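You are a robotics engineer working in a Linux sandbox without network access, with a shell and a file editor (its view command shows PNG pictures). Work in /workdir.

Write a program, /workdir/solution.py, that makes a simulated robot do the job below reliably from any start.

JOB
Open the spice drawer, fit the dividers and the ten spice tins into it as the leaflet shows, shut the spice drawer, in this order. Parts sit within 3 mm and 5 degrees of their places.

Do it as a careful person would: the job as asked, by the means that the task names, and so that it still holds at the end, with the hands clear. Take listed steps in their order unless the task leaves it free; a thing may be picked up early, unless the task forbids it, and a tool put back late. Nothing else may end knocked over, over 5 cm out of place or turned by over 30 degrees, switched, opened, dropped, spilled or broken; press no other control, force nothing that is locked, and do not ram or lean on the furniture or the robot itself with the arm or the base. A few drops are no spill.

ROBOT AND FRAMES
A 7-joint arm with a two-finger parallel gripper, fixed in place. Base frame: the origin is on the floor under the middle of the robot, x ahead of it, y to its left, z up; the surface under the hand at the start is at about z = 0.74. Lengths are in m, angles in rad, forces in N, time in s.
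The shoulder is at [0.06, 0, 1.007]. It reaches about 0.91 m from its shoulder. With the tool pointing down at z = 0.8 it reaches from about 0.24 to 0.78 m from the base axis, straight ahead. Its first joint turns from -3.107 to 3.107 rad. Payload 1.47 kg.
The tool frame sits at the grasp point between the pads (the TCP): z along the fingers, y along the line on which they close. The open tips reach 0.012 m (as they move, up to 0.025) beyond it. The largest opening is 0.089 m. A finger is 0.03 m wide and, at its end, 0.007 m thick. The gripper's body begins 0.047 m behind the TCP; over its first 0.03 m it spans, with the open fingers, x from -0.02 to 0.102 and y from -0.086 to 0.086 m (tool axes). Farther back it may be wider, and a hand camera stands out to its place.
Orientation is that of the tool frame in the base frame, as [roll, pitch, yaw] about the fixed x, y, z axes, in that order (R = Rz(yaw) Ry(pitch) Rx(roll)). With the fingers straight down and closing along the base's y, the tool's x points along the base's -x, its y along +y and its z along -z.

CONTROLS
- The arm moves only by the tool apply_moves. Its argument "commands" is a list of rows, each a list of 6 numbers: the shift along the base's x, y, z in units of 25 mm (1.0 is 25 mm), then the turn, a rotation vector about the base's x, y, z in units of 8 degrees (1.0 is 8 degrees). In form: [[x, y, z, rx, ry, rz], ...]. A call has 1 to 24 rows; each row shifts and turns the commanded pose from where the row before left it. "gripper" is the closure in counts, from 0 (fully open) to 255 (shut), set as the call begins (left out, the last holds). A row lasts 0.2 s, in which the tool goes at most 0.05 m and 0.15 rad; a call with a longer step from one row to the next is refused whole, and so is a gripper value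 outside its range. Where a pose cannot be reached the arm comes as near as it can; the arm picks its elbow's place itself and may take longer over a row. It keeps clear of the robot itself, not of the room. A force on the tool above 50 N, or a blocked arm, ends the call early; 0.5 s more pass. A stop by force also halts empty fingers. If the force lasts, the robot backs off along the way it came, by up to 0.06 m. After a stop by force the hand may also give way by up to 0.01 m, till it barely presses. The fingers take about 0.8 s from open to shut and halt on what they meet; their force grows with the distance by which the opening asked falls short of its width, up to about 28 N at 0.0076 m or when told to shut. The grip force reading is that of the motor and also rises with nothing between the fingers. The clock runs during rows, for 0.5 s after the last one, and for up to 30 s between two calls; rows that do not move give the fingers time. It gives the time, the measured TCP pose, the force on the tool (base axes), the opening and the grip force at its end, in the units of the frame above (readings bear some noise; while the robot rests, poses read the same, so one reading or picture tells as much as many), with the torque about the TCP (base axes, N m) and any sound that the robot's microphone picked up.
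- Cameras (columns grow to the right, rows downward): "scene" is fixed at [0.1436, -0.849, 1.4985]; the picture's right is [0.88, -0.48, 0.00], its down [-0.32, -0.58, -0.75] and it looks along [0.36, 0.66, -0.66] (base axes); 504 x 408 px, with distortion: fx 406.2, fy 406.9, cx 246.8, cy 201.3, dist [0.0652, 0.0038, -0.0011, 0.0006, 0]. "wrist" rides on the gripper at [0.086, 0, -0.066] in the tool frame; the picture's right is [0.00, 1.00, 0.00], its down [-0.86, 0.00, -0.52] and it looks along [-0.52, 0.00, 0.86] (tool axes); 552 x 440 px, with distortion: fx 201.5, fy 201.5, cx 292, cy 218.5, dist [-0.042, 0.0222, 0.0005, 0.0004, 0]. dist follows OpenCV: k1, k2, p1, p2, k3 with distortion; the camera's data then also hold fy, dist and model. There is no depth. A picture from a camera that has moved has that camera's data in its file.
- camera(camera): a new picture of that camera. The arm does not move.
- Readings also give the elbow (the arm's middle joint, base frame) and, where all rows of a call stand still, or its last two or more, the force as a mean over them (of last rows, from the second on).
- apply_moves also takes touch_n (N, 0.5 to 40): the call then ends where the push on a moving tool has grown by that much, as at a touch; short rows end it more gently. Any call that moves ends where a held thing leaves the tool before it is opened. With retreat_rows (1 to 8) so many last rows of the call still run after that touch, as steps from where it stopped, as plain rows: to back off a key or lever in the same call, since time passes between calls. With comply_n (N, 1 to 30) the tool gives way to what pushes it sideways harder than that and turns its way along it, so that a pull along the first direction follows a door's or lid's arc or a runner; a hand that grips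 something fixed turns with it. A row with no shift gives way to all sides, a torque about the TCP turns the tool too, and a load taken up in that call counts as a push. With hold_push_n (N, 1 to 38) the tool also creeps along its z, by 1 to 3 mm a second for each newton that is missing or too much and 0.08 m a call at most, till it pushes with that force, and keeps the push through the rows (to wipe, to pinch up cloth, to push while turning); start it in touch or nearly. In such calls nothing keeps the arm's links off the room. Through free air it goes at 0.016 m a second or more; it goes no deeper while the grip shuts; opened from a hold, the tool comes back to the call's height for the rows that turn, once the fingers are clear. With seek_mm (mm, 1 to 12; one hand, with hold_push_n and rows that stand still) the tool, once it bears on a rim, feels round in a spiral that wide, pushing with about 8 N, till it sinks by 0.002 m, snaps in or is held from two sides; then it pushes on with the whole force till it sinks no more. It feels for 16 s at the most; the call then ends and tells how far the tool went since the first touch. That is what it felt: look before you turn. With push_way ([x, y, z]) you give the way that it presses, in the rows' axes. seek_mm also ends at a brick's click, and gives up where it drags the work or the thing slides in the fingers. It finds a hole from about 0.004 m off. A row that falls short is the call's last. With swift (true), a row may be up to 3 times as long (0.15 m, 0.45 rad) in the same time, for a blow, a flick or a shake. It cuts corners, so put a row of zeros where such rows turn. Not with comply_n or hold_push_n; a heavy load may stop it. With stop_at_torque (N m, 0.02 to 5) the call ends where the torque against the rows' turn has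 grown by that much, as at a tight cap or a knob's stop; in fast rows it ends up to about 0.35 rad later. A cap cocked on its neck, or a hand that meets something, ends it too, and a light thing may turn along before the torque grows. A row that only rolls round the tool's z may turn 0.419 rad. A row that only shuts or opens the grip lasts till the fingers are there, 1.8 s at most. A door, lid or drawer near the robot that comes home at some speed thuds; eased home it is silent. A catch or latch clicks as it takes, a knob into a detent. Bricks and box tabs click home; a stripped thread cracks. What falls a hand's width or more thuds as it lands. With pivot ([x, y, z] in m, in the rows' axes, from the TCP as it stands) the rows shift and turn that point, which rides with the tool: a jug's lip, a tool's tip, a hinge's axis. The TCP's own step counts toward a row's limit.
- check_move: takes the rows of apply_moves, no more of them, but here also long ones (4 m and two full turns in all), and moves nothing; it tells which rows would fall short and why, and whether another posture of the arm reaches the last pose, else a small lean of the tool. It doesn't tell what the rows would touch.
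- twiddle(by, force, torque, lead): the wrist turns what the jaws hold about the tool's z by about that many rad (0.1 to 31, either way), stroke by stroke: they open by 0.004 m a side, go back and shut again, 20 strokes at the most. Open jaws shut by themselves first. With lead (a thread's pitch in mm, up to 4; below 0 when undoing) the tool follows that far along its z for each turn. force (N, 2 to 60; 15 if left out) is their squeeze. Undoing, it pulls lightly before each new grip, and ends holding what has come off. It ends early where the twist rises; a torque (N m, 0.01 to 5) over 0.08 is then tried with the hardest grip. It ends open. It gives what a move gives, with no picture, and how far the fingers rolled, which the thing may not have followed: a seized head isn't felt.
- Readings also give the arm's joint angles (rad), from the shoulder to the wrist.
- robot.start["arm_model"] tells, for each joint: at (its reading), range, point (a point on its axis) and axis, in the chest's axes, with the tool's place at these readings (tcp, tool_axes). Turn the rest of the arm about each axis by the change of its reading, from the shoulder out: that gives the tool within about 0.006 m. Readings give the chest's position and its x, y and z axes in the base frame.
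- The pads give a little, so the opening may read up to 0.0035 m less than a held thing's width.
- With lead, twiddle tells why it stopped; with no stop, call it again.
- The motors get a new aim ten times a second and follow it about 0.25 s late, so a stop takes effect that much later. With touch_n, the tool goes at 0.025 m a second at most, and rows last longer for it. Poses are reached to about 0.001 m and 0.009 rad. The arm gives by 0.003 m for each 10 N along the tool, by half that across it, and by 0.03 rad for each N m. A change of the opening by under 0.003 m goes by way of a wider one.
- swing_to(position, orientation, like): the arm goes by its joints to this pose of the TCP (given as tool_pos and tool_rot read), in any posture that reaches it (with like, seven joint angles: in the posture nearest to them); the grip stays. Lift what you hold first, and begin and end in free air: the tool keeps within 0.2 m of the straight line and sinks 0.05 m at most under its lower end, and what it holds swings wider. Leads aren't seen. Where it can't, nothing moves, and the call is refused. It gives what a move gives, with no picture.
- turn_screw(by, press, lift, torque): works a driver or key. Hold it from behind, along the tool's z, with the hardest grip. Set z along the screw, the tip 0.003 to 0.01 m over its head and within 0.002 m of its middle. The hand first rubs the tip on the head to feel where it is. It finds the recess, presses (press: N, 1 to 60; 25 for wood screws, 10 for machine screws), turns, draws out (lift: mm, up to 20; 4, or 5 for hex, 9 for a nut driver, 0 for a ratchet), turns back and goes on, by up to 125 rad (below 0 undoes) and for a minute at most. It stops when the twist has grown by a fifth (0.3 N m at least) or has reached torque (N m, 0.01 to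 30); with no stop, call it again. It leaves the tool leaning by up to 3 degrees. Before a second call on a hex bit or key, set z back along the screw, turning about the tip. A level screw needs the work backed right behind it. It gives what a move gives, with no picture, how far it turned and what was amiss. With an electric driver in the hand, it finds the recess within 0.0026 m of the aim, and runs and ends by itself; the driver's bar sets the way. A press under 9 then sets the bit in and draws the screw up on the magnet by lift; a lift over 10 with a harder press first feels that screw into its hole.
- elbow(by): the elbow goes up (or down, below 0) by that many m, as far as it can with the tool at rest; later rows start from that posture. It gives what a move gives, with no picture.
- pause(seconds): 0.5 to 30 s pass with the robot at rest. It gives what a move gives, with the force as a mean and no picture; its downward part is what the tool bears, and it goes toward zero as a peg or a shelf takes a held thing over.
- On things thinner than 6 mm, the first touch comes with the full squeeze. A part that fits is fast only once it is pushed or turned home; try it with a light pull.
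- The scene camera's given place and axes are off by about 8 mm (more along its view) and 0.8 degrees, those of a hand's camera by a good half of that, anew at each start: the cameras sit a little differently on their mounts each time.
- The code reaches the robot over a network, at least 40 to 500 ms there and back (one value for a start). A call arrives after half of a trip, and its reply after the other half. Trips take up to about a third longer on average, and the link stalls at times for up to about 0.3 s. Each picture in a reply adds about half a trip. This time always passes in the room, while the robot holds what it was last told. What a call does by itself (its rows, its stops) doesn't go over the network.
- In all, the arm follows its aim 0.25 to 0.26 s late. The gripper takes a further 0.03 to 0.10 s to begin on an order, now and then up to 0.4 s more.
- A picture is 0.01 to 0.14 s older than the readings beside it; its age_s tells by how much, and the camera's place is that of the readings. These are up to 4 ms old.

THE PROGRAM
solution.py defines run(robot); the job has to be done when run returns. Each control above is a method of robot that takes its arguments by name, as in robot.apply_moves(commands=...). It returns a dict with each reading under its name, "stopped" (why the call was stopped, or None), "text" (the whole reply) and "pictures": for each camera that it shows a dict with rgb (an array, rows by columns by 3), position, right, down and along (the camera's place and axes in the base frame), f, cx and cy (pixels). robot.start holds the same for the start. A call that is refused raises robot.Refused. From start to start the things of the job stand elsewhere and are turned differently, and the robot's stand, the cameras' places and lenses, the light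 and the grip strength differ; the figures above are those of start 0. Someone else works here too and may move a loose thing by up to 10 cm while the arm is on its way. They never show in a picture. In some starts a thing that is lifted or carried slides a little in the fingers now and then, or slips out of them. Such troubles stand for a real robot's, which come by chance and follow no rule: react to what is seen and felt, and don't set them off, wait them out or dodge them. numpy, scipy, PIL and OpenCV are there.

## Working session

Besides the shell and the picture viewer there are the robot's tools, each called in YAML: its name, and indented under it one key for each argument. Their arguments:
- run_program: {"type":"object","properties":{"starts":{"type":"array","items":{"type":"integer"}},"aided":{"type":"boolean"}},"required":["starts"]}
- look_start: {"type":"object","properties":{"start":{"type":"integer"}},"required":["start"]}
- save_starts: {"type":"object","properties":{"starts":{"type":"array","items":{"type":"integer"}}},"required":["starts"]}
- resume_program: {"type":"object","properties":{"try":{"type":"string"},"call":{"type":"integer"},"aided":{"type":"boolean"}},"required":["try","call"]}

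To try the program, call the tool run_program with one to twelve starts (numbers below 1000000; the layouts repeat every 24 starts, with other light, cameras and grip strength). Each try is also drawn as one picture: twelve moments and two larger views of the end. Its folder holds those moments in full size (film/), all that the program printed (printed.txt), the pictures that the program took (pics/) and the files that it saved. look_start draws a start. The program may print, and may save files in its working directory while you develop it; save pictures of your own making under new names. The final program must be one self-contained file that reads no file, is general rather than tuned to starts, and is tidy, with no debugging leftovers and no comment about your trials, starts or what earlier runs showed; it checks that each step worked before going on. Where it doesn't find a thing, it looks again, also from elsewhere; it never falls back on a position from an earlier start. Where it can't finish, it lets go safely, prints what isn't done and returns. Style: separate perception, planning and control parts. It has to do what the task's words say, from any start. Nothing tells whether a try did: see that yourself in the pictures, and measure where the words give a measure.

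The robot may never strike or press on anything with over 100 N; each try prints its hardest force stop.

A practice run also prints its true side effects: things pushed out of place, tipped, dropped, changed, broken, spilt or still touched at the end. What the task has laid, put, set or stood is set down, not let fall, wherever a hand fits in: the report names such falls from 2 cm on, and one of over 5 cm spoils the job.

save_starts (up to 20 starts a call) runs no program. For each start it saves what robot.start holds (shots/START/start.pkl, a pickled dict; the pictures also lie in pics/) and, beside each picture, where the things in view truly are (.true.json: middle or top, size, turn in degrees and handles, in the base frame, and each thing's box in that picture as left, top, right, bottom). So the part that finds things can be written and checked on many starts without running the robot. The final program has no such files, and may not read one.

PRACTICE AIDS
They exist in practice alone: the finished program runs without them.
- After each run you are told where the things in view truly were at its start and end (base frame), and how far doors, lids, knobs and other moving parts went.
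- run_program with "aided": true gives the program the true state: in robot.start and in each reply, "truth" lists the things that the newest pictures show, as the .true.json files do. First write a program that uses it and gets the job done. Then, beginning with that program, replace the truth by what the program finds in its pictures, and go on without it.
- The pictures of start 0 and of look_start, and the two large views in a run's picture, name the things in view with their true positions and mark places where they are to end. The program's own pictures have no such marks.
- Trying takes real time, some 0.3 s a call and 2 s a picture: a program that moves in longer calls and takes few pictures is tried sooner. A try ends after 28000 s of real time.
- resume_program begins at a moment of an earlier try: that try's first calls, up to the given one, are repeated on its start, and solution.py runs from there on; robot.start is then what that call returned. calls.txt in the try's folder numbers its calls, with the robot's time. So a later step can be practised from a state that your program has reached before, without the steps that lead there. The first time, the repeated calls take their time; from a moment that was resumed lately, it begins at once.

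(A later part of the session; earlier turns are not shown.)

```bash
cd /workdir && sed -n '/> fit_divider 1/,$p' runs/011_start94/dev.txt | cut -c1-220 | head -50; echo; grep -E "locate_tins|cam " runs/011_start70/dev.txt | cut -c1-330
```

```text
  > fit_divider 1 #75
    > take_divider 3 #75
      #76 t159 to [450.2 486.5 856.7] err [-1.  -0.8  0.1] [-0.2  0.   0.1] F[0.8, 1.0, 0.0] T[0.0, -0.01, -0.03] w27.9 q3 0.13 q7 1.01 
      > spot_rack . P[478.5 442.6   0. ]y-3.6 #77
        = locate_rack P[478.7 443.    0. ]y-3.5 0.48 (0.7s)
      < spot_rack True
      = fit_standing_divider moved [-0.   0.8  0. ] 0.0 sup 0.80 err[-0.7 -0.3  0. ] (0.1s)
      > take P[450.3 487.6 796.7]y-3.5 0.0060 0.0280 #77
        #78 t161 to [450.3 487.6 826.7] err [-0.1  0.   0.6] [-0.3  0.  -0. ] F[0.1, -0.2, 0.4] T[0.04, -0.02, 0.01] w27.9 q3 0.12 q7 1.01 
        #79 t163 to [450.3 487.6 796.7] err [-2.8  1.   0.5] [-0.2  0.  -0. ] F[-0.3, 0.1, 0.4] T[0.0, -0.04, 0.02] w27.9 q3 0.12 q7 1.02 
        #80 t164 to [450.3 487.6 796.7] err [-0.3  0.3 -0.9] [-0.2  0.  -0. ] F[-1.0, -0.3, -0.2] T[-0.03, 0.02, 0.01] w27.9 q3 0.12 q7 1.02 
      < take True
    < take_divider P[31.4  0.3 28.1]y-180.0
    #82 t167 to [450.2 487.6 821.5] err [ 1.9 -0.8 -1.9] [-0.2  0.  -0. ] F[-0.6, 0.3, -0.3] T[0.02, 0.02, 0.01] w5.7 q3 0.12 q7 1.01 short divider in tool [29.  -0.1 44.6] tilt 4 
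    > insert_divider 1 P[31.4  0.3 28.1]y-180.0 #82
      #85 t170 to [472.7 176.2 898.1] err [-20.4 310.6 -28.5] [ 0.  -0.  -3.6] F[0.34, -0.11, 0.01] T[0.01, -0.02, 0.01] w16.1 q3 0.13 q7 1.00 
    > take_divider 3 #85
      #86 t172 to [450.3 486.8 856.7] err [0.1 0.8 0.1] [ 0.  -0.2  0. ] F[0.2, -0.4, 0.6] T[0.01, 0.0, 0.0] w27.9 q3 0.13 q7 1.01 
      > spot_rack . P[478.7 443.    0. ]y-3.5 #87
        = locate_rack P[478.6 442.8   0. ]y-3.6 0.47 (1.0s)
      < spot_rack True
      = fit_standing_divider moved [2.9 3.4 0. ] 0.4 sup 0.21 err[-2.7  8.9  5. ] (0.1s)
    > take_divider 3 #87
      #88 t174 to [450.3 486.6 856.7] err [ 1.1 -0.   0.3] [ 0.  -0.2  0.1] F[0.1, -0.6, 0.0] T[0.02, -0.02, 0.0] w27.9 q3 0.13 q7 1.01 
      > spot_rack . P[478.6 442.8   0. ]y-3.6 #89
        = locate_rack P[478.8 442.7   0. ]y-3.6 0.45 (0.8s)
      < spot_rack True
      = fit_standing_divider moved [3.1 2.9 0. ] 0.2 sup 0.21 err[-2.3  8.3  5. ] (0.1s)
    > take_divider 3 #89
      #90 t176 to [450.5 486.5 856.7] err [0.8 0.1 0.3] [ 0.  -0.2  0.1] F[-0.4, -0.2, 0.6] T[0.02, -0.01, 0.01] w27.9 q3 0.13 q7 1.01 
      > spot_rack . P[478.8 442.7   0. ]y-3.6 #91
        = locate_rack P[478.7 442.7   0. ]y-3.6 0.47 (0.8s)
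      < spot_rack True
      = fit_standing_divider moved [3.9 0.3 0. ] -2.5 sup 0.24 err[-1.7  5.6  5. ] (0.1s)
    > take_divider 3 #91
      #92 t178 to [450.4 486.5 856.7] err [ 1.  -1.2  0.1] [ 0.  -0.1  0.1] F[-0.7, 0.0, -0.2] T[-0.01, 0.0, -0.01] w27.9 q3 0.13 q7 1.00 
      > spot_rack . P[478.7 442.7   0. ]y-3.6 #93
        = locate_rack P[478.7 442.8   0. ]y-3.6 0.53 (0.8s)
      < spot_rack True
      = fit_standing_divider moved [3.8 0.9 0. ] -2.0 sup 0.24 err[-1.8  6.3  5. ] (0.1s)
    > take_divider 3 #93
      #94 t181 to [450.4 486.6 856.7] err [0.8 0.5 0.3] [ 0.  -0.2  0.1] F[-0.3, -0.7, -0.2] T[0.03, -0.01, 0.01] w27.9 q3 0.13 q7 1.01 
      > spot_rack . P[478.7 442.8   0. ]y-3.6 #95
        = locate_rack P[478.9 442.6   0. ]y-3.5 0.46 (0.8s)
      < spot_rack True
      = fit_standing_divider moved [3.6 1.4 0. ] -1.7 sup 0.31 err[-1.8  6.8  5. ] (0.1s)
    > take_divider 3 #95
      #96 t183 to [450.6 486.4 856.7] err [0.6 0.6 0.3] [ 0.  -0.2  0. ] F[0.5, -0.3, -0.1] T[-0.01, -0.01, 0.0] w27.9 q3 0.13 q7 1.01 
      > spot_rack . P[478.9 442.6   0. ]y-3.5 #97
        = locate_rack P[479.  442.5   0. ]y-3.5 0.47 (0.8s)

    = calibrate P[556.7  80.9   0. ]y0.9 slide 0.0 sup 0.80 cam [ -0.9   0.8  -4.7  -8.2   7.8 -18.5] true [([[0.556, 0.08, 0.798]], 0.0)] (0.9s)
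    = locate_tins mint err[ 3.3 -0.1  0. ] paprika err[4.4 1.4 0. ] salt err[ 3.4 -2.9  0. ] curry err[0.5 0.7 0. ] turmeric err[ 2.4 -3.4  0. ] cinnamon err[ 3.9 -0.4  0. ] poppy seed err[1.2 1.1 0. ] sumac err[1.7 1.7 0. ] pepper err[ 2.2 -2.3  0. ] (2.6s)
    = locate_tins mint err[ 3.3 -0.1  0. ] paprika err[4.4 1.4 0. ] salt err[ 3.4 -2.9  0. ] curry err[0.5 0.7 0. ] turmeric err[ 2.4 -3.4  0. ] cinnamon err[ 3.9 -0.4  0. ] poppy seed err[1.2 1.1 0. ] sumac err[1.7 1.7 0. ] pepper err[ 2.2 -2.3  0. ] (3.1s)
    = locate_tins paprika err[3.9 2.6 0. ] mint err[1.7 4.1 0. ] curry err[1.1 0.3 0. ] salt err[1.5 0.2 0. ] cinnamon err[4.  0.2 0. ] turmeric err[ 0. -0.  0.] basil err[4.3 4.1 0. ] sumac err[3.1 1.8 0. ] pepper err[4.4 0.4 0. ] (4.4s)
    = locate_tins paprika err[3.9 2.6 0. ] mint err[ 3.9 -2.4  0. ] salt err[1.5 0.2 0. ] cinnamon err[4.  0.2 0. ] basil err[ 3.1 -0.   0. ] curry err[1.1 0.3 0. ] turmeric err[ 0. -0.  0.] sumac err[ 0.3 -1.6  0. ] poppy seed err[ 2.4 -2.6  0. ] pepper err[4.4 0.4 0. ] (4.7s)
        = locate_tins curry err[0.2 2.  0. ] (0.4s)
    = locate_tins mint err[3.4 0.7 0. ] salt err[ 2.8 -0.9  0. ] paprika err[4.7 1.4 0. ] turmeric err[ 2.3 -3.1  0. ] cinnamon err[ 4.2 -0.4  0. ] curry err[0.7 0.1 0. ] poppy seed err[1.9 0.2 0. ] pepper err[ 1.6 -1.5  0. ] (2.8s)
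    = locate_tins mint err[3.4 0.7 0. ] salt err[ 2.8 -0.9  0. ] paprika err[4.7 1.4 0. ] turmeric err[ 2.3 -3.1  0. ] cinnamon err[ 4.2 -0.4  0. ] curry err[0.7 0.1 0. ] poppy seed err[1.9 0.2 0. ] pepper err[ 1.6 -1.5  0. ] (3.3s)
    = locate_tins mint err[3.4 0.7 0. ] curry err[ 2.3 -0.2  0. ] salt err[1.1 0.4 0. ] turmeric err[-0.  -0.2  0. ] sumac err[3.3 1.7 0. ] cinnamon err[ 4. -0.  0.] poppy seed err[4.5 1.3 0. ] pepper err[ 4.8 -0.1  0. ] (4.2s)
    = locate_tins mint err[3.3 2.5 0. ] curry err[ 2.3 -0.2  0. ] salt err[1.1 0.4 0. ] basil err[3.2 0.1 0. ] turmeric err[-0.  -0.2  0. ] cinnamon err[ 4. -0.  0.] sumac err[ 0.5 -2.1  0. ] poppy seed err[ 2.3 -2.5  0. ] pepper err[ 4.8 -0.1  0. ] (5.0s)
```

```bash
cd /workdir && sed -n '/> fit_tins/,$p' runs/011_start46/dev.txt | cut -c1-220 | head -100
```

```text
> fit_tins  #158
  > fit_tin paprika 0 #158
    > take_tin paprika . #158
      #159 t293 to [ 542.  -452.3  870.7] err [-0.7 -2.3 -1.1] [-0.  -0.3 -0. ] F[0.09, -0.61, 0.0] T[0.02, -0.01, 0.04] w64.0 q3 -0.40 q7 -0.16 
      > spot_tin paprika 0.1500 #159
        = locate_tins paprika err[ 0.3 -0.1  0. ] (0.5s)
      < spot_tin True
      > take P[ 542.3 -450.1  810.7]y-43.2 0.0460 0.0640 #160
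        #161 t295 to [ 542.3 -450.1  840.7] err [-0.  -2.8  1.5] [-0.1 -0.1 -0. ] F[-0.2, 0.0, 1.2] T[-0.01, 0.0, 0.04] w64.0 q3 -0.40 q7 -0.16 
        #162 t297 to [ 542.3 -450.1  840.7] err [ 0.1 -0.7  0.3] [-0.1 -0.1 -0. ] F[0.0, -0.9, -0.4] T[-0.02, -0.01, -0.01] w64.0 q3 -0.40 q7 -0.16 
        #163 t299 to [ 542.3 -450.1  810.7] err [ 0.9 -1.3 -0.7] [-0.  -0.1 -0. ] F[1.5, 0.1, 0.6] T[-0.03, -0.01, -0.02] w64.0 q3 -0.38 q7 -0.17 
        #164 t300 to [ 542.3 -450.1  810.7] err [ 0.5 -0.3  0.8] [-0.1 -0.1 -0. ] F[0.2, 0.4, 0.8] T[0.01, 0.03, 0.0] w64.0 q3 -0.38 q7 -0.17 
      < take True
    < take_tin P[-0.6  0.1 41.4]y180.0
    > place_tin paprika 0 P[-0.6  0.1 41.4]y180.0 #165
      #167 t308 to [541.5 208.9 909.4] err [-0.3  3.8 -1.4] [-0.1 -0.1  0.1] F[-0.24, 0.09, -0.5] T[-0.03, 0.0, 0.03] w45.3 q3 0.05 q7 0.43 paprika tin in tool [-0.3 -0.4 41. ] tilt 0 
      = fit_held moved [ 2.9 -0.3 -1.5] [-0.1 -0.8 -0. ] sup 0.83 err[-3.  -0.3 -1.9] (0.1s)
      > check_slide . [<<run_path>.Cylinder object at 0x7f4844237b30>] #168
        = measure_slide 168.78 sup 0.98 n 183 true [0.1683] (0.1s)
        = measure_slide 168.78 sup 0.98 n 183 true [0.1683] (0.1s)
        = measure_slide 160.84 sup 0.33 n 151 true [0.1683] (0.1s)
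      #169 t309 to [546.8 208.7 883. ] err [1.3 1.5 0.8] [0.2 0.2 0.1] F[-0.1, 0.0, 0.1] T[-0.04, 0.02, 0.0] w45.3 q3 -0.01 q7 0.41 paprika tin in tool [-0.6  0.3 42.8] tilt 0 
      > set_tin_down paprika P[546.8 208.7 835. ]y0.1 P[-3.5 -0.2 42.9]y180.0 0.0010 #169
        #170 t311 to [546.8 208.7 840. ] err [-0.6 -1.7  1.9] [ 0.3 -0.   0. ] F[0.3, 0.4, -0.7] T[0.02, 0.04, 0.05] w45.3 q3 -0.01 q7 0.40 paprika tin in tool [ 0.1  0.2 42.9] tilt 1 
        #171 t312 to [546.8 208.7 839. ] err [ 1.2 -1.1  1.5] [ 0.4 -0.2  0.1] F[0.3, -0.3, -1.0] T[0.0, 0.01, 0.01] w45.3 q3 -0.01 q7 0.40 paprika tin in tool [-0.8 -0.2 43.5] tilt 1 
        #172 t313 to [546.8 208.7 839. ] err [-0.5 -0.7  0.8] [-0.1 -0.3  0.1] F[-0.2, 0.0, -1.1] T[-0.03, 0.02, -0.03] w45.3 q3 -0.01 q7 0.41 paprika tin in tool [-0.2 -0.2 42.8] tilt 1 
        #173 t314 to [546.7 208.5 831. ] err [ 1.2 -1.5  4.3] [-0.1 -0.2  0. ] F[0.3, -1.0, -0.1] T[0.01, 0.01, 0.0] w45.3 q3 -0.01 q7 0.41 paprika tin in tool [-0.8 -0.2 43.3] tilt 1 STOP row 5: the force on the tool ch
        #175 t316 to [547.1 207.9 895.3] err [-0.2  0.1  1.2] [-0.1 -0.2  0. ] F[0.0, 0.3, 0.5] T[0.0, -0.05, 0.01] w54.2 q3 -0.01 q7 0.41 
      < set_tin_down True
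    > spot_tin paprika 0.0450 #175
      = locate_tins paprika err[-0.5  0.2  0. ] (0.1s)
    < spot_tin True
    > tin_miss paprika 0 #176
    < tin_miss 0.0039
    > slide_drawer 0.1750 #176
      #177 t321 to [382.6  84.1 898.2] err [-1.6 -1.5 -0.2] [-0.  -0.1  0.2] F[-0.26, -0.23, -0.09] T[0.01, -0.03, 0.04] w35.9 q3 0.06 q7 -0.45 
      > take P[382.6  84.1 808.2]y81.1 0.0140 0.0360 0.0020 #177
        #178 t322 to [382.6  84.1 838.2] err [-0.5 -0.2  1.2] [-0.1 -0.1  0.1] F[0.3, 0.0, 0.1] T[0.01, 0.01, -0.01] w35.9 q3 0.11 q7 -0.20 
        #179 t324 to [382.6  84.1 808.2] err [ 0.6 -1.2 -0.3] [-0.  -0.1  0.1] F[0.7, 0.1, 0.2] T[-0.04, -0.03, 0.02] w35.9 q3 0.13 q7 -0.02 
      < take True
      #181 t326 to [384.5  83.8 808.1] err [-0.9 -0.8  0.2] [ 0.1 -0.1  0. ] F[-3.0, -0.7, 2.4] T[0.06, 0.11, -0.04] w14.9 q3 0.13 q7 -0.02 spice drawer in tool [19.6 73.9 63.3] tilt None 
      #182 t328 to [372.5  83.7 808.1] err [ 4.7 -0.5  0.1] [ 0.1 -0.2 -0.1] F[1.2, -3.0, 0.8] T[0.03, 0.21, 0.04] w14.9 q3 0.14 q7 -0.02 spice drawer in tool [19.6 74.2 63.6] tilt None STOP row 11: the force on the tool
      #184 t330 to [377.2  83.7 898.1] err [-0.4  1.7  2.3] [-0.1 -0.1 -0. ] F[0.9, -0.6, 0.0] T[0.02, -0.02, 0.02] w35.4 q3 0.09 q7 -0.45 
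    > take_tin paprika . #184
      #185 t334 to [541.9 207.2 892.7] err [ 0.1 -1.5 -0.6] [-0.1 -0.  -0.1] F[0.6, 1.1, 0.3] T[0.01, 0.0, -0.02] w63.0 q3 0.01 q7 0.00 
      > spot_tin paprika 0.1500 #185
        = locate_tins paprika err[-0.5  0.1  0. ] (0.5s)
      < spot_tin True
      > take P[540.5 207.1 832.7]y23.3 0.0460 0.0640 #186
        #187 t336 to [540.5 207.1 862.7] err [-1.2 -1.5 -0.1] [-0.1 -0.  -0.1] F[0.2, -0.3, -0.5] T[0.0, 0.01, -0.04] w63.0 q3 0.01 q7 0.01 
        #188 t337 to [540.5 207.1 832.7] err [-0.3 -0.1 -0.5] [-0.1 -0.  -0.1] F[0.0, -0.5, -0.4] T[-0.02, 0.05, 0.01] w63.0 q3 0.02 q7 0.01 
      < take True
    < take_tin P[ 0.3 -0.  40.5]y-180.0
    > place_tin paprika 0 P[ 0.3 -0.  40.5]y-180.0 #189
      #190 t342 to [538.1 208.7 908.5] err [ 0.2 -0.  -2.1] [0.  0.1 0. ] F[-0.2, -0.16, -0.53] T[0.01, 0.0, 0.0] w45.9 q3 -0.01 q7 0.41 paprika tin in tool [ 0.8 -0.3 40.4] tilt 0 
      = fit_held moved [ 2.3 -0.1 -1.1] [-0.1 -1.1 -0. ] sup 0.80 err[-2.3 -0.3 -0.9] (0.1s)
      > check_slide . [<<run_path>.Cylinder object at 0x7f4844237b30>] #191
        = measure_slide 175.32 sup 0.99 n 190 true [0.175] (0.1s)
        = measure_slide 167.32 sup 0.28 n 203 true [0.175] (0.1s)
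        = measure_slide 160.27 sup 0.48 n 147 true [0.175] (0.1s)
      #192 t343 to [538.6 208.7 881.6] err [ 0.6  1.1 -1.4] [ 0.  -0.2  0.1] F[0.8, -0.2, 0.0] T[0.01, -0.01, -0.03] w45.9 q3 -0.01 q7 0.42 paprika tin in tool [ 0.9 -0.2 40.2] tilt 1 
      > set_tin_down paprika P[538.6 208.7 833.6]y0.1 P[-2.  -0.1 41.6]y-180.0 0.0010 #192
        #193 t345 to [538.6 208.7 838.6] err [ 0.9 -1.3  1.2] [-0.  -0.1  0.1] F[0.3, 0.3, -0.8] T[0.01, 0.03, 0.05] w45.9 q3 -0.01 q7 0.41 paprika tin in tool [ 0.7  0.3 39.8] tilt 1 
        #194 t346 to [538.6 208.7 837.6] err [-0.8 -0.7  0.7] [-0.  -0.1  0.1] F[-0.7, -0.8, -0.1] T[0.02, -0.01, 0.0] w45.9 q3 -0.01 q7 0.41 paprika tin in tool [ 1.4 -0.1 40.3] tilt 1 
        #195 t348 to [538.4 208.5 829.6] err [-1.   0.2  3. ] [ 0.  -0.1  0.1] F[0.3, 0.2, -0.7] T[0.04, 0.0, -0.01] w45.9 q3 -0.01 q7 0.42 paprika tin in tool [ 0.7 -0.3 40.6] tilt 1 STOP row 5: the force on the tool ch
        #197 t350 to [538.2 208.5 892.6] err [-0.5 -0.7  1. ] [ 0.1 -0.2  0. ] F[-0.6, -0.2, 0.1] T[-0.01, 0.01, 0.01] w54.4 q3 -0.01 q7 0.41 
      < set_tin_down True
    > spot_tin paprika 0.0450 #197
      = locate_tins paprika err[-0.7 -0.6  0. ] (0.1s)
    < spot_tin True
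    > tin_miss paprika 0 #198
    < tin_miss 0.0010
  > fit_tin basil 1 #198
    > take_tin basil . #198
      #199 t353 to [ 683.4 -206.8  870.7] err [ 0.  -1.1  0. ] [0.3 0.1 0.2] F[-1.0, -0.5, -0.2] T[0.02, -0.03, -0.03] w64.1 q3 -0.28 q7 0.41 
      > spot_tin basil 0.1500 #199
        = locate_tins basil err[0.  0.2 0. ] (0.6s)
      < spot_tin True
      > take P[ 682.  -205.8  810.7]y-48.4 0.0460 0.0640 #200
        #201 t355 to [ 682.  -205.8  840.7] err [ 0.5 -1.1  0. ] [ 0.3  0.3 -0.2] F[0.5, 0.5, -0.2] T[-0.04, -0.01, 0.0] w64.1 q3 -0.28 q7 0.41 
        #202 t356 to [ 682.  -205.8  810.7] err [ 0.9 -1.2  1.2] [ 0.3  0.1 -0.2] F[0.2, 0.2, -0.1] T[-0.02, 0.0, -0.02] w64.1 q3 -0.27 q7 0.41 
        #203 t357 to [ 682.  -205.8  810.7] err [ 0.7 -0.5  0.5] [-0.3 -0.1 -0.2] F[-0.1, 0.6, 0.6] T[-0.01, 0.02, -0.01] w64.1 q3 -0.27 q7 0.41 
      < take True
    < take_tin P[-0.3  0.5 41.1]y180.0
    > place_tin basil 1 P[-0.3  0.5 41.1]y180.0 #204
      #207 t364 to [537.7 145.1 909.1] err [ 135.6 -331.6   27.4] [  0.2   0.  -46.2] F[-0.05, -0.14, 0.12] T[-0.02, 0.02, 0.0] w55.4 q3 -0.28 q7 0.41 
    > find_tins [basil,salt,sumac,curry] #207
      > look_from -0.0900 -0.0600 1.0000 3.1416 #207
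        #208 t366 to [ 466.4   20.2 1000. ] err [-1.7  1.6 -1.2] [-0.  -0.1 -0.1] F[-0.22, 0.29, -0.16] T[-0.02, 0.02, 0.03] w88.0 q3 -0.10 q7 0.07 
      > look_from -0.0600 -0.3800 1.0000 2.5000 #209
        #210 t369 to [ 497.3 -299.8 1000. ] err [-2.2  0.6  0.6] [0.  0.1 0.1] F[-0.14, -0.66, -0.23] T[0.02, -0.03, -0.01] w88.0 q3 -0.44 q7 -0.03 
      > look_from 0.0600 -0.3600 1.0000 1.5708 #211
        #212 t372 to [ 617.2 -279.5 1000. ] err [ 2.1 -0.8  0.2] [ 0.1  0.3 -0.2] F[0.1, -0.5, -0.1] T[-0.01, 0.01, -0.01] w88.0 q3 -0.48 q7 0.97 
      = locate_tins salt err[-0.6 -0.6  0. ] mint err[0.7 0.4 0. ] turmeric err[-1.1 -0.4  0. ] cinnamon err[ 0.  -0.4  0. ] curry err[ 0.  -0.3  0. ] poppy seed err[0.4 0.1 0. ] basil err[0.3 0.4 0. ] pepper err[-0.2  0
    > take_tin basil . #213
      #214 t378 to [ 656.3 -206.6  870.7] err [ 1.5 -2.2 -0.9] [-0.1 -0.  -0.2] F[0.5, 0.4, -1.3] T[0.02, -0.02, -0.03] w63.5 q3 -0.31 q7 0.40 
      > spot_tin basil 0.1500 #214
        = locate_tins basil err[-0.1  0.1  0. ] (0.6s)
      < spot_tin True
      > take P[ 655.9 -206.9  810.7]y-49.1 0.0460 0.0640 #215
```

```bash
cd /workdir && for r in 22 46; do sed -n '/> fit_dividers/,/> fit_tins/p' runs/011_start$r/dev.txt | grep -vE "measure_slide|check_slide|spot_rack" | cut -c1-200 | awk '/> fit_divider /{n++} {print}' | grep -E "fit_divider |ease_in|fit_held|STOP|press_home|tilt [2-9]|locate_rack|fit_standing"; done; ls runs/011_start94/pics | tail -8
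```

```text
  > fit_divider 0 #48
        = locate_rack P[478.7 442.7   0. ]y-3.5 0.56 (0.9s)
      = fit_standing_divider moved [-0.2  0.2  0. ] -0.1 sup 1.00 err[-0.4 -1.2  0. ] (0.1s)
        = fit_held moved [-0.3 -0.   0.4] [ 0.  -0.1  0.1] sup 1.00 err[ 0.  -0.4  0.4] (0.1s)
      #59 t132 to [505.3  79.4 847.1] err [ 1.7 -0.3  8.5] [-0.1  0.1 -0.1] F[-0.2, -0.3, -1.0] T[-0.04, 0.0, -0.01] w6.1 q3 -0.33 q7 1.71 long divider in tool [ 0.1  0.  27.6] tilt 0 STOP row 16: the
      > ease_in P[ 0.   0.1 27.6]y179.9 #59
      < ease_in True
      #70 t148 to [506.5  80.7 805.6] err [ 0.2 -0.6  4.3] [0.2 0.  0. ] F[0.2, 0.6, 0.0] T[0.08, 0.02, 0.03] w6.1 q3 -0.31 q7 1.67 long divider in tool [ 0.2 -0.3 27.9] tilt 0 STOP row 14: the force 
    > press_home  #70
      #74 t154 to [507.3  80.5 820.3] err [-1.   0.5  6. ] [ 0.1 -0.4  0.1] F[0.0, -0.6, 0.0] T[-0.02, -0.03, 0.03] w0.0 q3 -0.32 q7 1.68 STOP row 7: the force on the tool changed by
    < press_home True
  > fit_divider 1 #75
        = locate_rack P[479.2 442.9   0. ]y-3.5 0.63 (0.9s)
      = fit_standing_divider moved [-0.1  0.4  0. ] 0.0 sup 0.95 err[-0.3 -0.8  0. ] (0.1s)
        = locate_rack P[479.3 442.1   0. ]y-3.4 0.55 (0.9s)
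      = fit_standing_divider moved [-6.6  0.2  0. ] -0.2 sup 0.84 err[ 4.1 -0.4  0. ] (0.1s)
        = fit_held moved [ 0.7 -0.  -0. ] [0. 0. 0.] sup 0.69 err[ 4.  -0.8 -0.6] (0.0s)
      #93 t185 to [475.3 175.6 847.2] err [0.5 0.3 8.4] [ 0.  -0.1  0.2] F[0.0, 0.1, 0.0] T[-0.03, -0.02, 0.01] w5.8 q3 -0.02 q7 0.39 short divider in tool [27.3  0.1 27.5] tilt 0 STOP row 18: the for
      > ease_in P[31.2  0.1 27.5]y180.0 #93
      < ease_in True
      #109 t208 to [479.7 175.9 805.7] err [1.3 0.  3.8] [-0.  -0.1  0.1] F[0.1, 0.1, 0.9] T[0.01, 0.03, 0.0] w5.8 q3 -0.02 q7 0.38 short divider in tool [27.1  0.1 27.4] tilt 0 STOP row 14: the force
    > press_home  #109
      #113 t213 to [480.8 176.  820.3] err [-0.4  1.2  6. ] [-0.  -0.1  0.1] F[0.5, -0.2, 0.7] T[-0.02, 0.02, 0.0] w0.0 q3 -0.02 q7 0.38 STOP row 7: the force on the tool changed by
    < press_home True
  > fit_divider 2 #114
        = locate_rack P[479. 442.   0.]y-3.3 0.80 (0.9s)
      = fit_standing_divider moved [-0.   0.2  0. ] 0.1 sup 0.95 err[-0.  -0.8  0. ] (0.1s)
        = fit_held moved [1.2 0.1 0. ] [-0.   0.   0.1] sup 0.74 err[-0.1 -0.8 -0.6] (0.0s)
      > ease_in P[29.9  0.1 27.5]y179.9 #125
      < ease_in True
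      #127 t241 to [479.1 111.2 805.4] err [-1.1  0.3  3.9] [ 0.  -0.1 -0. ] F[1.1, 1.0, 1.2] T[0.01, 0.02, -0.05] w5.9 q3 -0.06 q7 0.24 short divider in tool [30.9 -0.2 27.4] tilt 0 STOP row 14: the 
    > press_home  #127
      #131 t247 to [478.1 109.5 820.3] err [1.5 1.7 6. ] [ 0.  -0.1 -0. ] F[-0.1, 0.5, 0.0] T[-0.06, 0.0, -0.01] w0.0 q3 -0.05 q7 0.24 STOP row 7: the force on the tool changed by
    < press_home True
  > fit_divider 3 #132
        = locate_rack P[478.9 441.7   0. ]y-3.3 0.81 (0.8s)
      = fit_standing_divider moved [0.  0.2 0. ] 0.1 sup 0.97 err[ 0.5 -0.   0. ] (0.1s)
      #139 t261 to [479.6  46.  898.4] err [-1.3 -0.3 -0.7] [-0.2 -0.   0.1] F[-0.07, -0.52, 0.05] T[-0.02, -0.01, -0.02] w5.9 q3 -0.11 q7 0.11 short divider in tool [28.7 -0.2 30.7] tilt 3 
        = fit_held moved [1.2 1.1 0. ] [-0.  0.  0.] sup 0.89 err[ 0.5 -0.4  2.3] (0.0s)
      #141 t263 to [480.5  47.1 867.9] err [-0.2  0.2  0. ] [-0.2 -0.   0.1] F[0.5, 0.1, 0.2] T[0.02, -0.01, 0.0] w5.9 q3 -0.11 q7 0.11 short divider in tool [29.7 -0.6 30.9] tilt 3 
      #142 t268 to [480.5  47.1 847.9] err [1.2 0.2 3.4] [-0.1  0.1  0.2] F[-0.6, -0.7, -0.6] T[0.01, 0.04, -0.01] w5.9 q3 -0.11 q7 0.10 short divider in tool [29.4  0.5 31.2] tilt 3 STOP row 20: the 
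      > ease_in P[28.6 -0.1 28.4]y180.0 #142
        #143 t269 to [480.8  47.1 850.6] err [0.9 0.2 0.9] [-0.  -0.   0.1] F[-0.09, 0.27, -0.39] T[-0.01, 0.0, 0.03] w5.9 q3 -0.11 q7 0.10 short divider in tool [29.3  0.5 30.5] tilt 3 
        #144 t271 to [481.   47.2 849.3] err [-0.1  0.7 -0.1] [-0.2 -0.   0.1] F[0.55, -0.25, -0.03] T[0.01, -0.03, -0.02] w5.9 q3 -0.11 q7 0.11 short divider in tool [29.1 -0.  31.2] tilt 3 
        #145 t272 to [481.1  47.3 847.8] err [-0.3  0.8  0.2] [-0.2 -0.   0.1] F[0.22, -0.15, -0.27] T[-0.01, -0.01, 0.0] w5.9 q3 -0.11 q7 0.11 short divider in tool [29.2  0.2 31. ] tilt 3 
      < ease_in True
      #146 t276 to [481.   47.4 806.4] err [0.8 0.3 4.7] [-0.1 -0.5 -0. ] F[1.7, 0.0, 0.9] T[0.01, -0.01, 0.02] w5.9 q3 -0.10 q7 0.09 short divider in tool [29.9 -0.2 29.4] tilt 0 STOP row 14: the for
    > press_home  #146
      #150 t281 to [481.1  47.5 820.3] err [0.3 0.2 6.1] [-0.   0.1  0. ] F[-0.1, 0.3, 0.9] T[-0.03, 0.0, -0.02] w0.2 q3 -0.10 q7 0.10 STOP row 8: the force on the tool changed by
    < press_home True
  > fit_divider 4 #151
        = locate_rack P[478.4 440.7   0. ]y-2.8 0.88 (0.8s)
      = fit_standing_divider moved [ 0. -0.  0.] -0.0 sup 0.94 err[ 0.2 -0.2  0. ] (0.1s)
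        = fit_held moved [ 0.9 -0.5  0. ] [-0.   0.   0.1] sup 0.77 err[-0.6 -0.7  0.5] (0.0s)
      #161 t302 to [481.8 -16.9 845.9] err [-0.9  1.6  7.2] [ 0.1  0.1 -0.1] F[0.4, -0.1, -0.5] T[0.01, 0.03, 0.04] w5.8 q3 -0.16 q7 -0.04 short divider in tool [32.2 -0.3 26. ] tilt 0 STOP row 18: th
      > ease_in P[31.  -0.  26.3]y179.9 #161
      < ease_in True
      #167 t312 to [481.5 -15.7 804.4] err [1.2 0.5 4. ] [ 0.1  0.  -0. ] F[0.9, -2.1, 0.8] T[-0.04, -0.01, 0.03] w5.8 q3 -0.15 q7 -0.06 short divider in tool [31.4 -0.2 26.3] tilt 0 STOP row 15: the 
    > press_home  #167
      #171 t318 to [483.5 -15.9 820.3] err [-0.7  0.4  6.1] [ 0.  -0.1 -0. ] F[-0.3, -0.6, -0.1] T[0.0, -0.01, -0.03] w0.3 q3 -0.15 q7 -0.05 STOP row 7: the force on the tool changed by
    < press_home True
  > fit_divider 0 #49
        = locate_rack P[478.9 443.5   0. ]y-3.5 0.65 (1.0s)
      = fit_standing_divider moved [-8.   0.4  0. ] -0.1 sup 0.90 err[-7.9  0.3  0. ] (0.1s)
        = locate_rack P[478.9 443.5   0. ]y-3.6 0.62 (0.9s)
      = fit_standing_divider moved [0.1 0.3 0. ] 0.1 sup 0.99 err[ 0.3 -0.4  0. ] (0.1s)
        = fit_held moved [-0.4 -0.2 -1.7] [0.  0.1 0.1] sup 1.00 err[ 0.3 -0.6  0.5] (0.1s)
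      #61 t128 to [504.9  80.6 848. ] err [0.4 2.  8.9] [-0.   0.   0.2] F[-0.1, -0.6, -0.4] T[0.13, 0.02, 0.01] w5.8 q3 -0.33 q7 1.71 long divider in tool [ 0.7  0.2 28.9] tilt 0 STOP row 14: the for
      > ease_in P[ 0.4 -0.1 28.5]y179.9 #61
      < ease_in True
      #71 t142 to [505.2  80.1 806.5] err [ 0.5 -0.6  4.5] [-0.1  0.  -0.1] F[0.7, 0.0, 0.3] T[-0.05, -0.03, -0.07] w5.8 q3 -0.32 q7 1.67 long divider in tool [-0.5 -0.4 29. ] tilt 0 STOP row 14: the 
    > press_home  #71
      #75 t147 to [504.5  79.2 820.3] err [0.5 0.5 6. ] [-0.1 -0.1 -0.1] F[0.6, 1.0, 1.0] T[0.0, 0.0, 0.0] w0.2 q3 -0.32 q7 1.68 STOP row 7: the force on the tool changed by
    < press_home True
  > fit_divider 1 #76
        = locate_rack P[479.2 443.5   0. ]y-3.5 0.63 (0.7s)
      = fit_standing_divider moved [-0.1  0.4  0. ] 0.1 sup 1.00 err[-0.2 -0.2  0. ] (0.1s)
        = fit_held moved [ 0.3 -0.5 -0. ] [-0. -0.  0.] sup 0.66 err[-0.6 -0.1  0.1] (0.0s)
      #86 t169 to [476.  176.4 847.7] err [ 1.2  0.6 -0.1] [-0.   0.1 -0.1] F[0.0, -0.8, -0.2] T[-0.06, 0.03, -0.03] w6.2 q3 -0.02 q7 0.39 short divider in tool [29.9  0.  28.5] tilt 0 STOP row 24: th
      > ease_in P[29.9 -0.  28.1]y180.0 #86
      < ease_in True
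      #88 t173 to [476.5 176.6 806.2] err [ 0.3 -0.4 21.6] [-0.   0.1 -0.1] F[-0.1, 0.3, -1.5] T[0.05, 0.02, -0.04] w6.2 q3 -0.02 q7 0.39 short divider in tool [30.3  0.2 27.6] tilt 0 STOP row 9: the 
    > press_home  #89
      #93 t181 to [476.5 175.3 820.3] err [1.2 1.3 6. ] [ 0.  -0.  -0.1] F[0.8, -0.4, 1.0] T[0.0, 0.01, -0.01] w0.0 q3 -0.02 q7 0.39 STOP row 8: the force on the tool changed by
    < press_home True
  > fit_divider 2 #94
        = locate_rack P[478.9 443.2   0. ]y-3.3 0.68 (0.8s)
      = fit_standing_divider moved [-0.1  0.1  0. ] -0.1 sup 0.82 err[-0.2  0.3  0. ] (0.1s)
        = fit_held moved [ 0.3 -1.   0. ] [ 0. -0. -0.] sup 0.76 err[-0.4 -0.1 -0. ] (0.0s)
      #104 t204 to [476.8 112.2 848.8] err [0.  1.3 1.1] [-0.   0.   0.1] F[0.4, 0.0, -0.2] T[0.0, 0.04, -0.07] w6.0 q3 -0.06 q7 0.25 short divider in tool [31.1 -0.3 29. ] tilt 0 STOP row 22: the for
      > ease_in P[30.3 -0.  29.4]y-180.0 #104
      < ease_in True
      #107 t209 to [476.9 112.7 807.3] err [-0.4 -0.1 11.8] [-0.2  0.1 -0.2] F[1.8, -3.7, -2.5] T[-0.04, -0.04, -0.02] w6.0 q3 -0.06 q7 0.26 short divider in tool [30.5 -0.4 29.1] tilt 0 STOP row 12: 
    > press_home  #107
      #111 t214 to [476.7 112.9 820.3] err [0.5 0.7 5.9] [-0.2  0.  -0. ] F[0.3, 0.4, 0.1] T[-0.01, 0.01, -0.01] w0.0 q3 -0.06 q7 0.26 STOP row 7: the force on the tool changed by
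    < press_home True
  > fit_divider 3 #112
        = locate_rack P[478.7 443.2   0. ]y-3.4 0.79 (0.8s)
      = fit_standing_divider moved [-0.   0.1  0. ] -0.0 sup 0.93 err[ 0.2 -0.6  0. ] (0.1s)
        = fit_held moved [0.2 0.4 0. ] [-0. -0.  0.] sup 0.63 err[ 0.  -0.1  0.4] (0.0s)
      #123 t236 to [477.8  48.  847.4] err [1.  1.3 4.5] [-0.1 -0.1 -0. ] F[0.4, -0.7, -0.8] T[0.0, -0.01, 0.0] w6.2 q3 -0.11 q7 0.12 short divider in tool [30.1  0.3 28. ] tilt 0 STOP row 20: the for
      > ease_in P[29.9 -0.1 27.9]y180.0 #123
      < ease_in True
      #128 t244 to [478.7  48.6 805.9] err [ 0.5 -0.   3.9] [-0.1  0.  -0. ] F[-0.3, -0.5, 0.4] T[0.01, 0.04, 0.0] w6.2 q3 -0.10 q7 0.10 short divider in tool [30.8 -0.4 27.8] tilt 0 STOP row 14: the 
    > press_home  #128
      #132 t249 to [478.6  48.5 820.3] err [ 0.8 -0.4  5.8] [-0.1  0.  -0. ] F[0.4, -0.4, 1.2] T[0.03, -0.02, 0.02] w0.0 q3 -0.10 q7 0.11 STOP row 7: the force on the tool changed by
    < press_home True
  > fit_divider 4 #133
        = locate_rack P[478.7 443.    0. ]y-3.4 0.92 (0.9s)
      = fit_standing_divider moved [ 0. -0.  0.] 0.0 sup 0.99 err[-0.3  0.1  0. ] (0.1s)
        = fit_held moved [ 0.4  0.1 -0. ] [-0.   0.   0.1] sup 0.62 err[ 0.1 -0.5  0.6] (0.0s)
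      #144 t270 to [479.3 -16.1 848.3] err [3.1 0.6 7.9] [-0.1 -0.3  0. ] F[-0.6, 0.5, 1.3] T[0.01, -0.04, 0.01] w5.9 q3 -0.17 q7 -0.04 short divider in tool [30.5  0.5 28.3] tilt 0 STOP row 19: the f
      > ease_in P[30.   0.  28.7]y179.9 #144
      < ease_in True
      #152 t281 to [480.6 -15.1 806.8] err [-0.5 -0.2 17.7] [-0.1  0.  -0. ] F[-0.1, -2.5, -0.7] T[-0.09, 0.01, 0.03] w5.9 q3 -0.17 q7 -0.05 short divider in tool [30.  -0.3 28.3] tilt 0 STOP row 10: 
      #153 t284 to [480.6 -15.1 806.8] err [ 0.6 -0.3  4.2] [-0.1 -0.1 -0. ] F[1.6, -3.0, 1.0] T[-0.08, 0.0, 0.04] w5.9 q3 -0.17 q7 -0.06 short divider in tool [29.9 -0.4 28.9] tilt 0 STOP row 6: the 
    > press_home  #153
      #157 t289 to [480.5 -14.4 820.3] err [1.7 0.6 6. ] [-0.1 -0.1 -0. ] F[0.3, -0.5, 0.6] T[-0.02, 0.02, -0.04] w0.2 q3 -0.16 q7 -0.05 STOP row 8: the force on the tool changed by
    < press_home True
117_wrist.json
117_wrist.png
119_wrist.json
119_wrist.png
121_wrist.json
121_wrist.png
123_wrist.json
123_wrist.png
```

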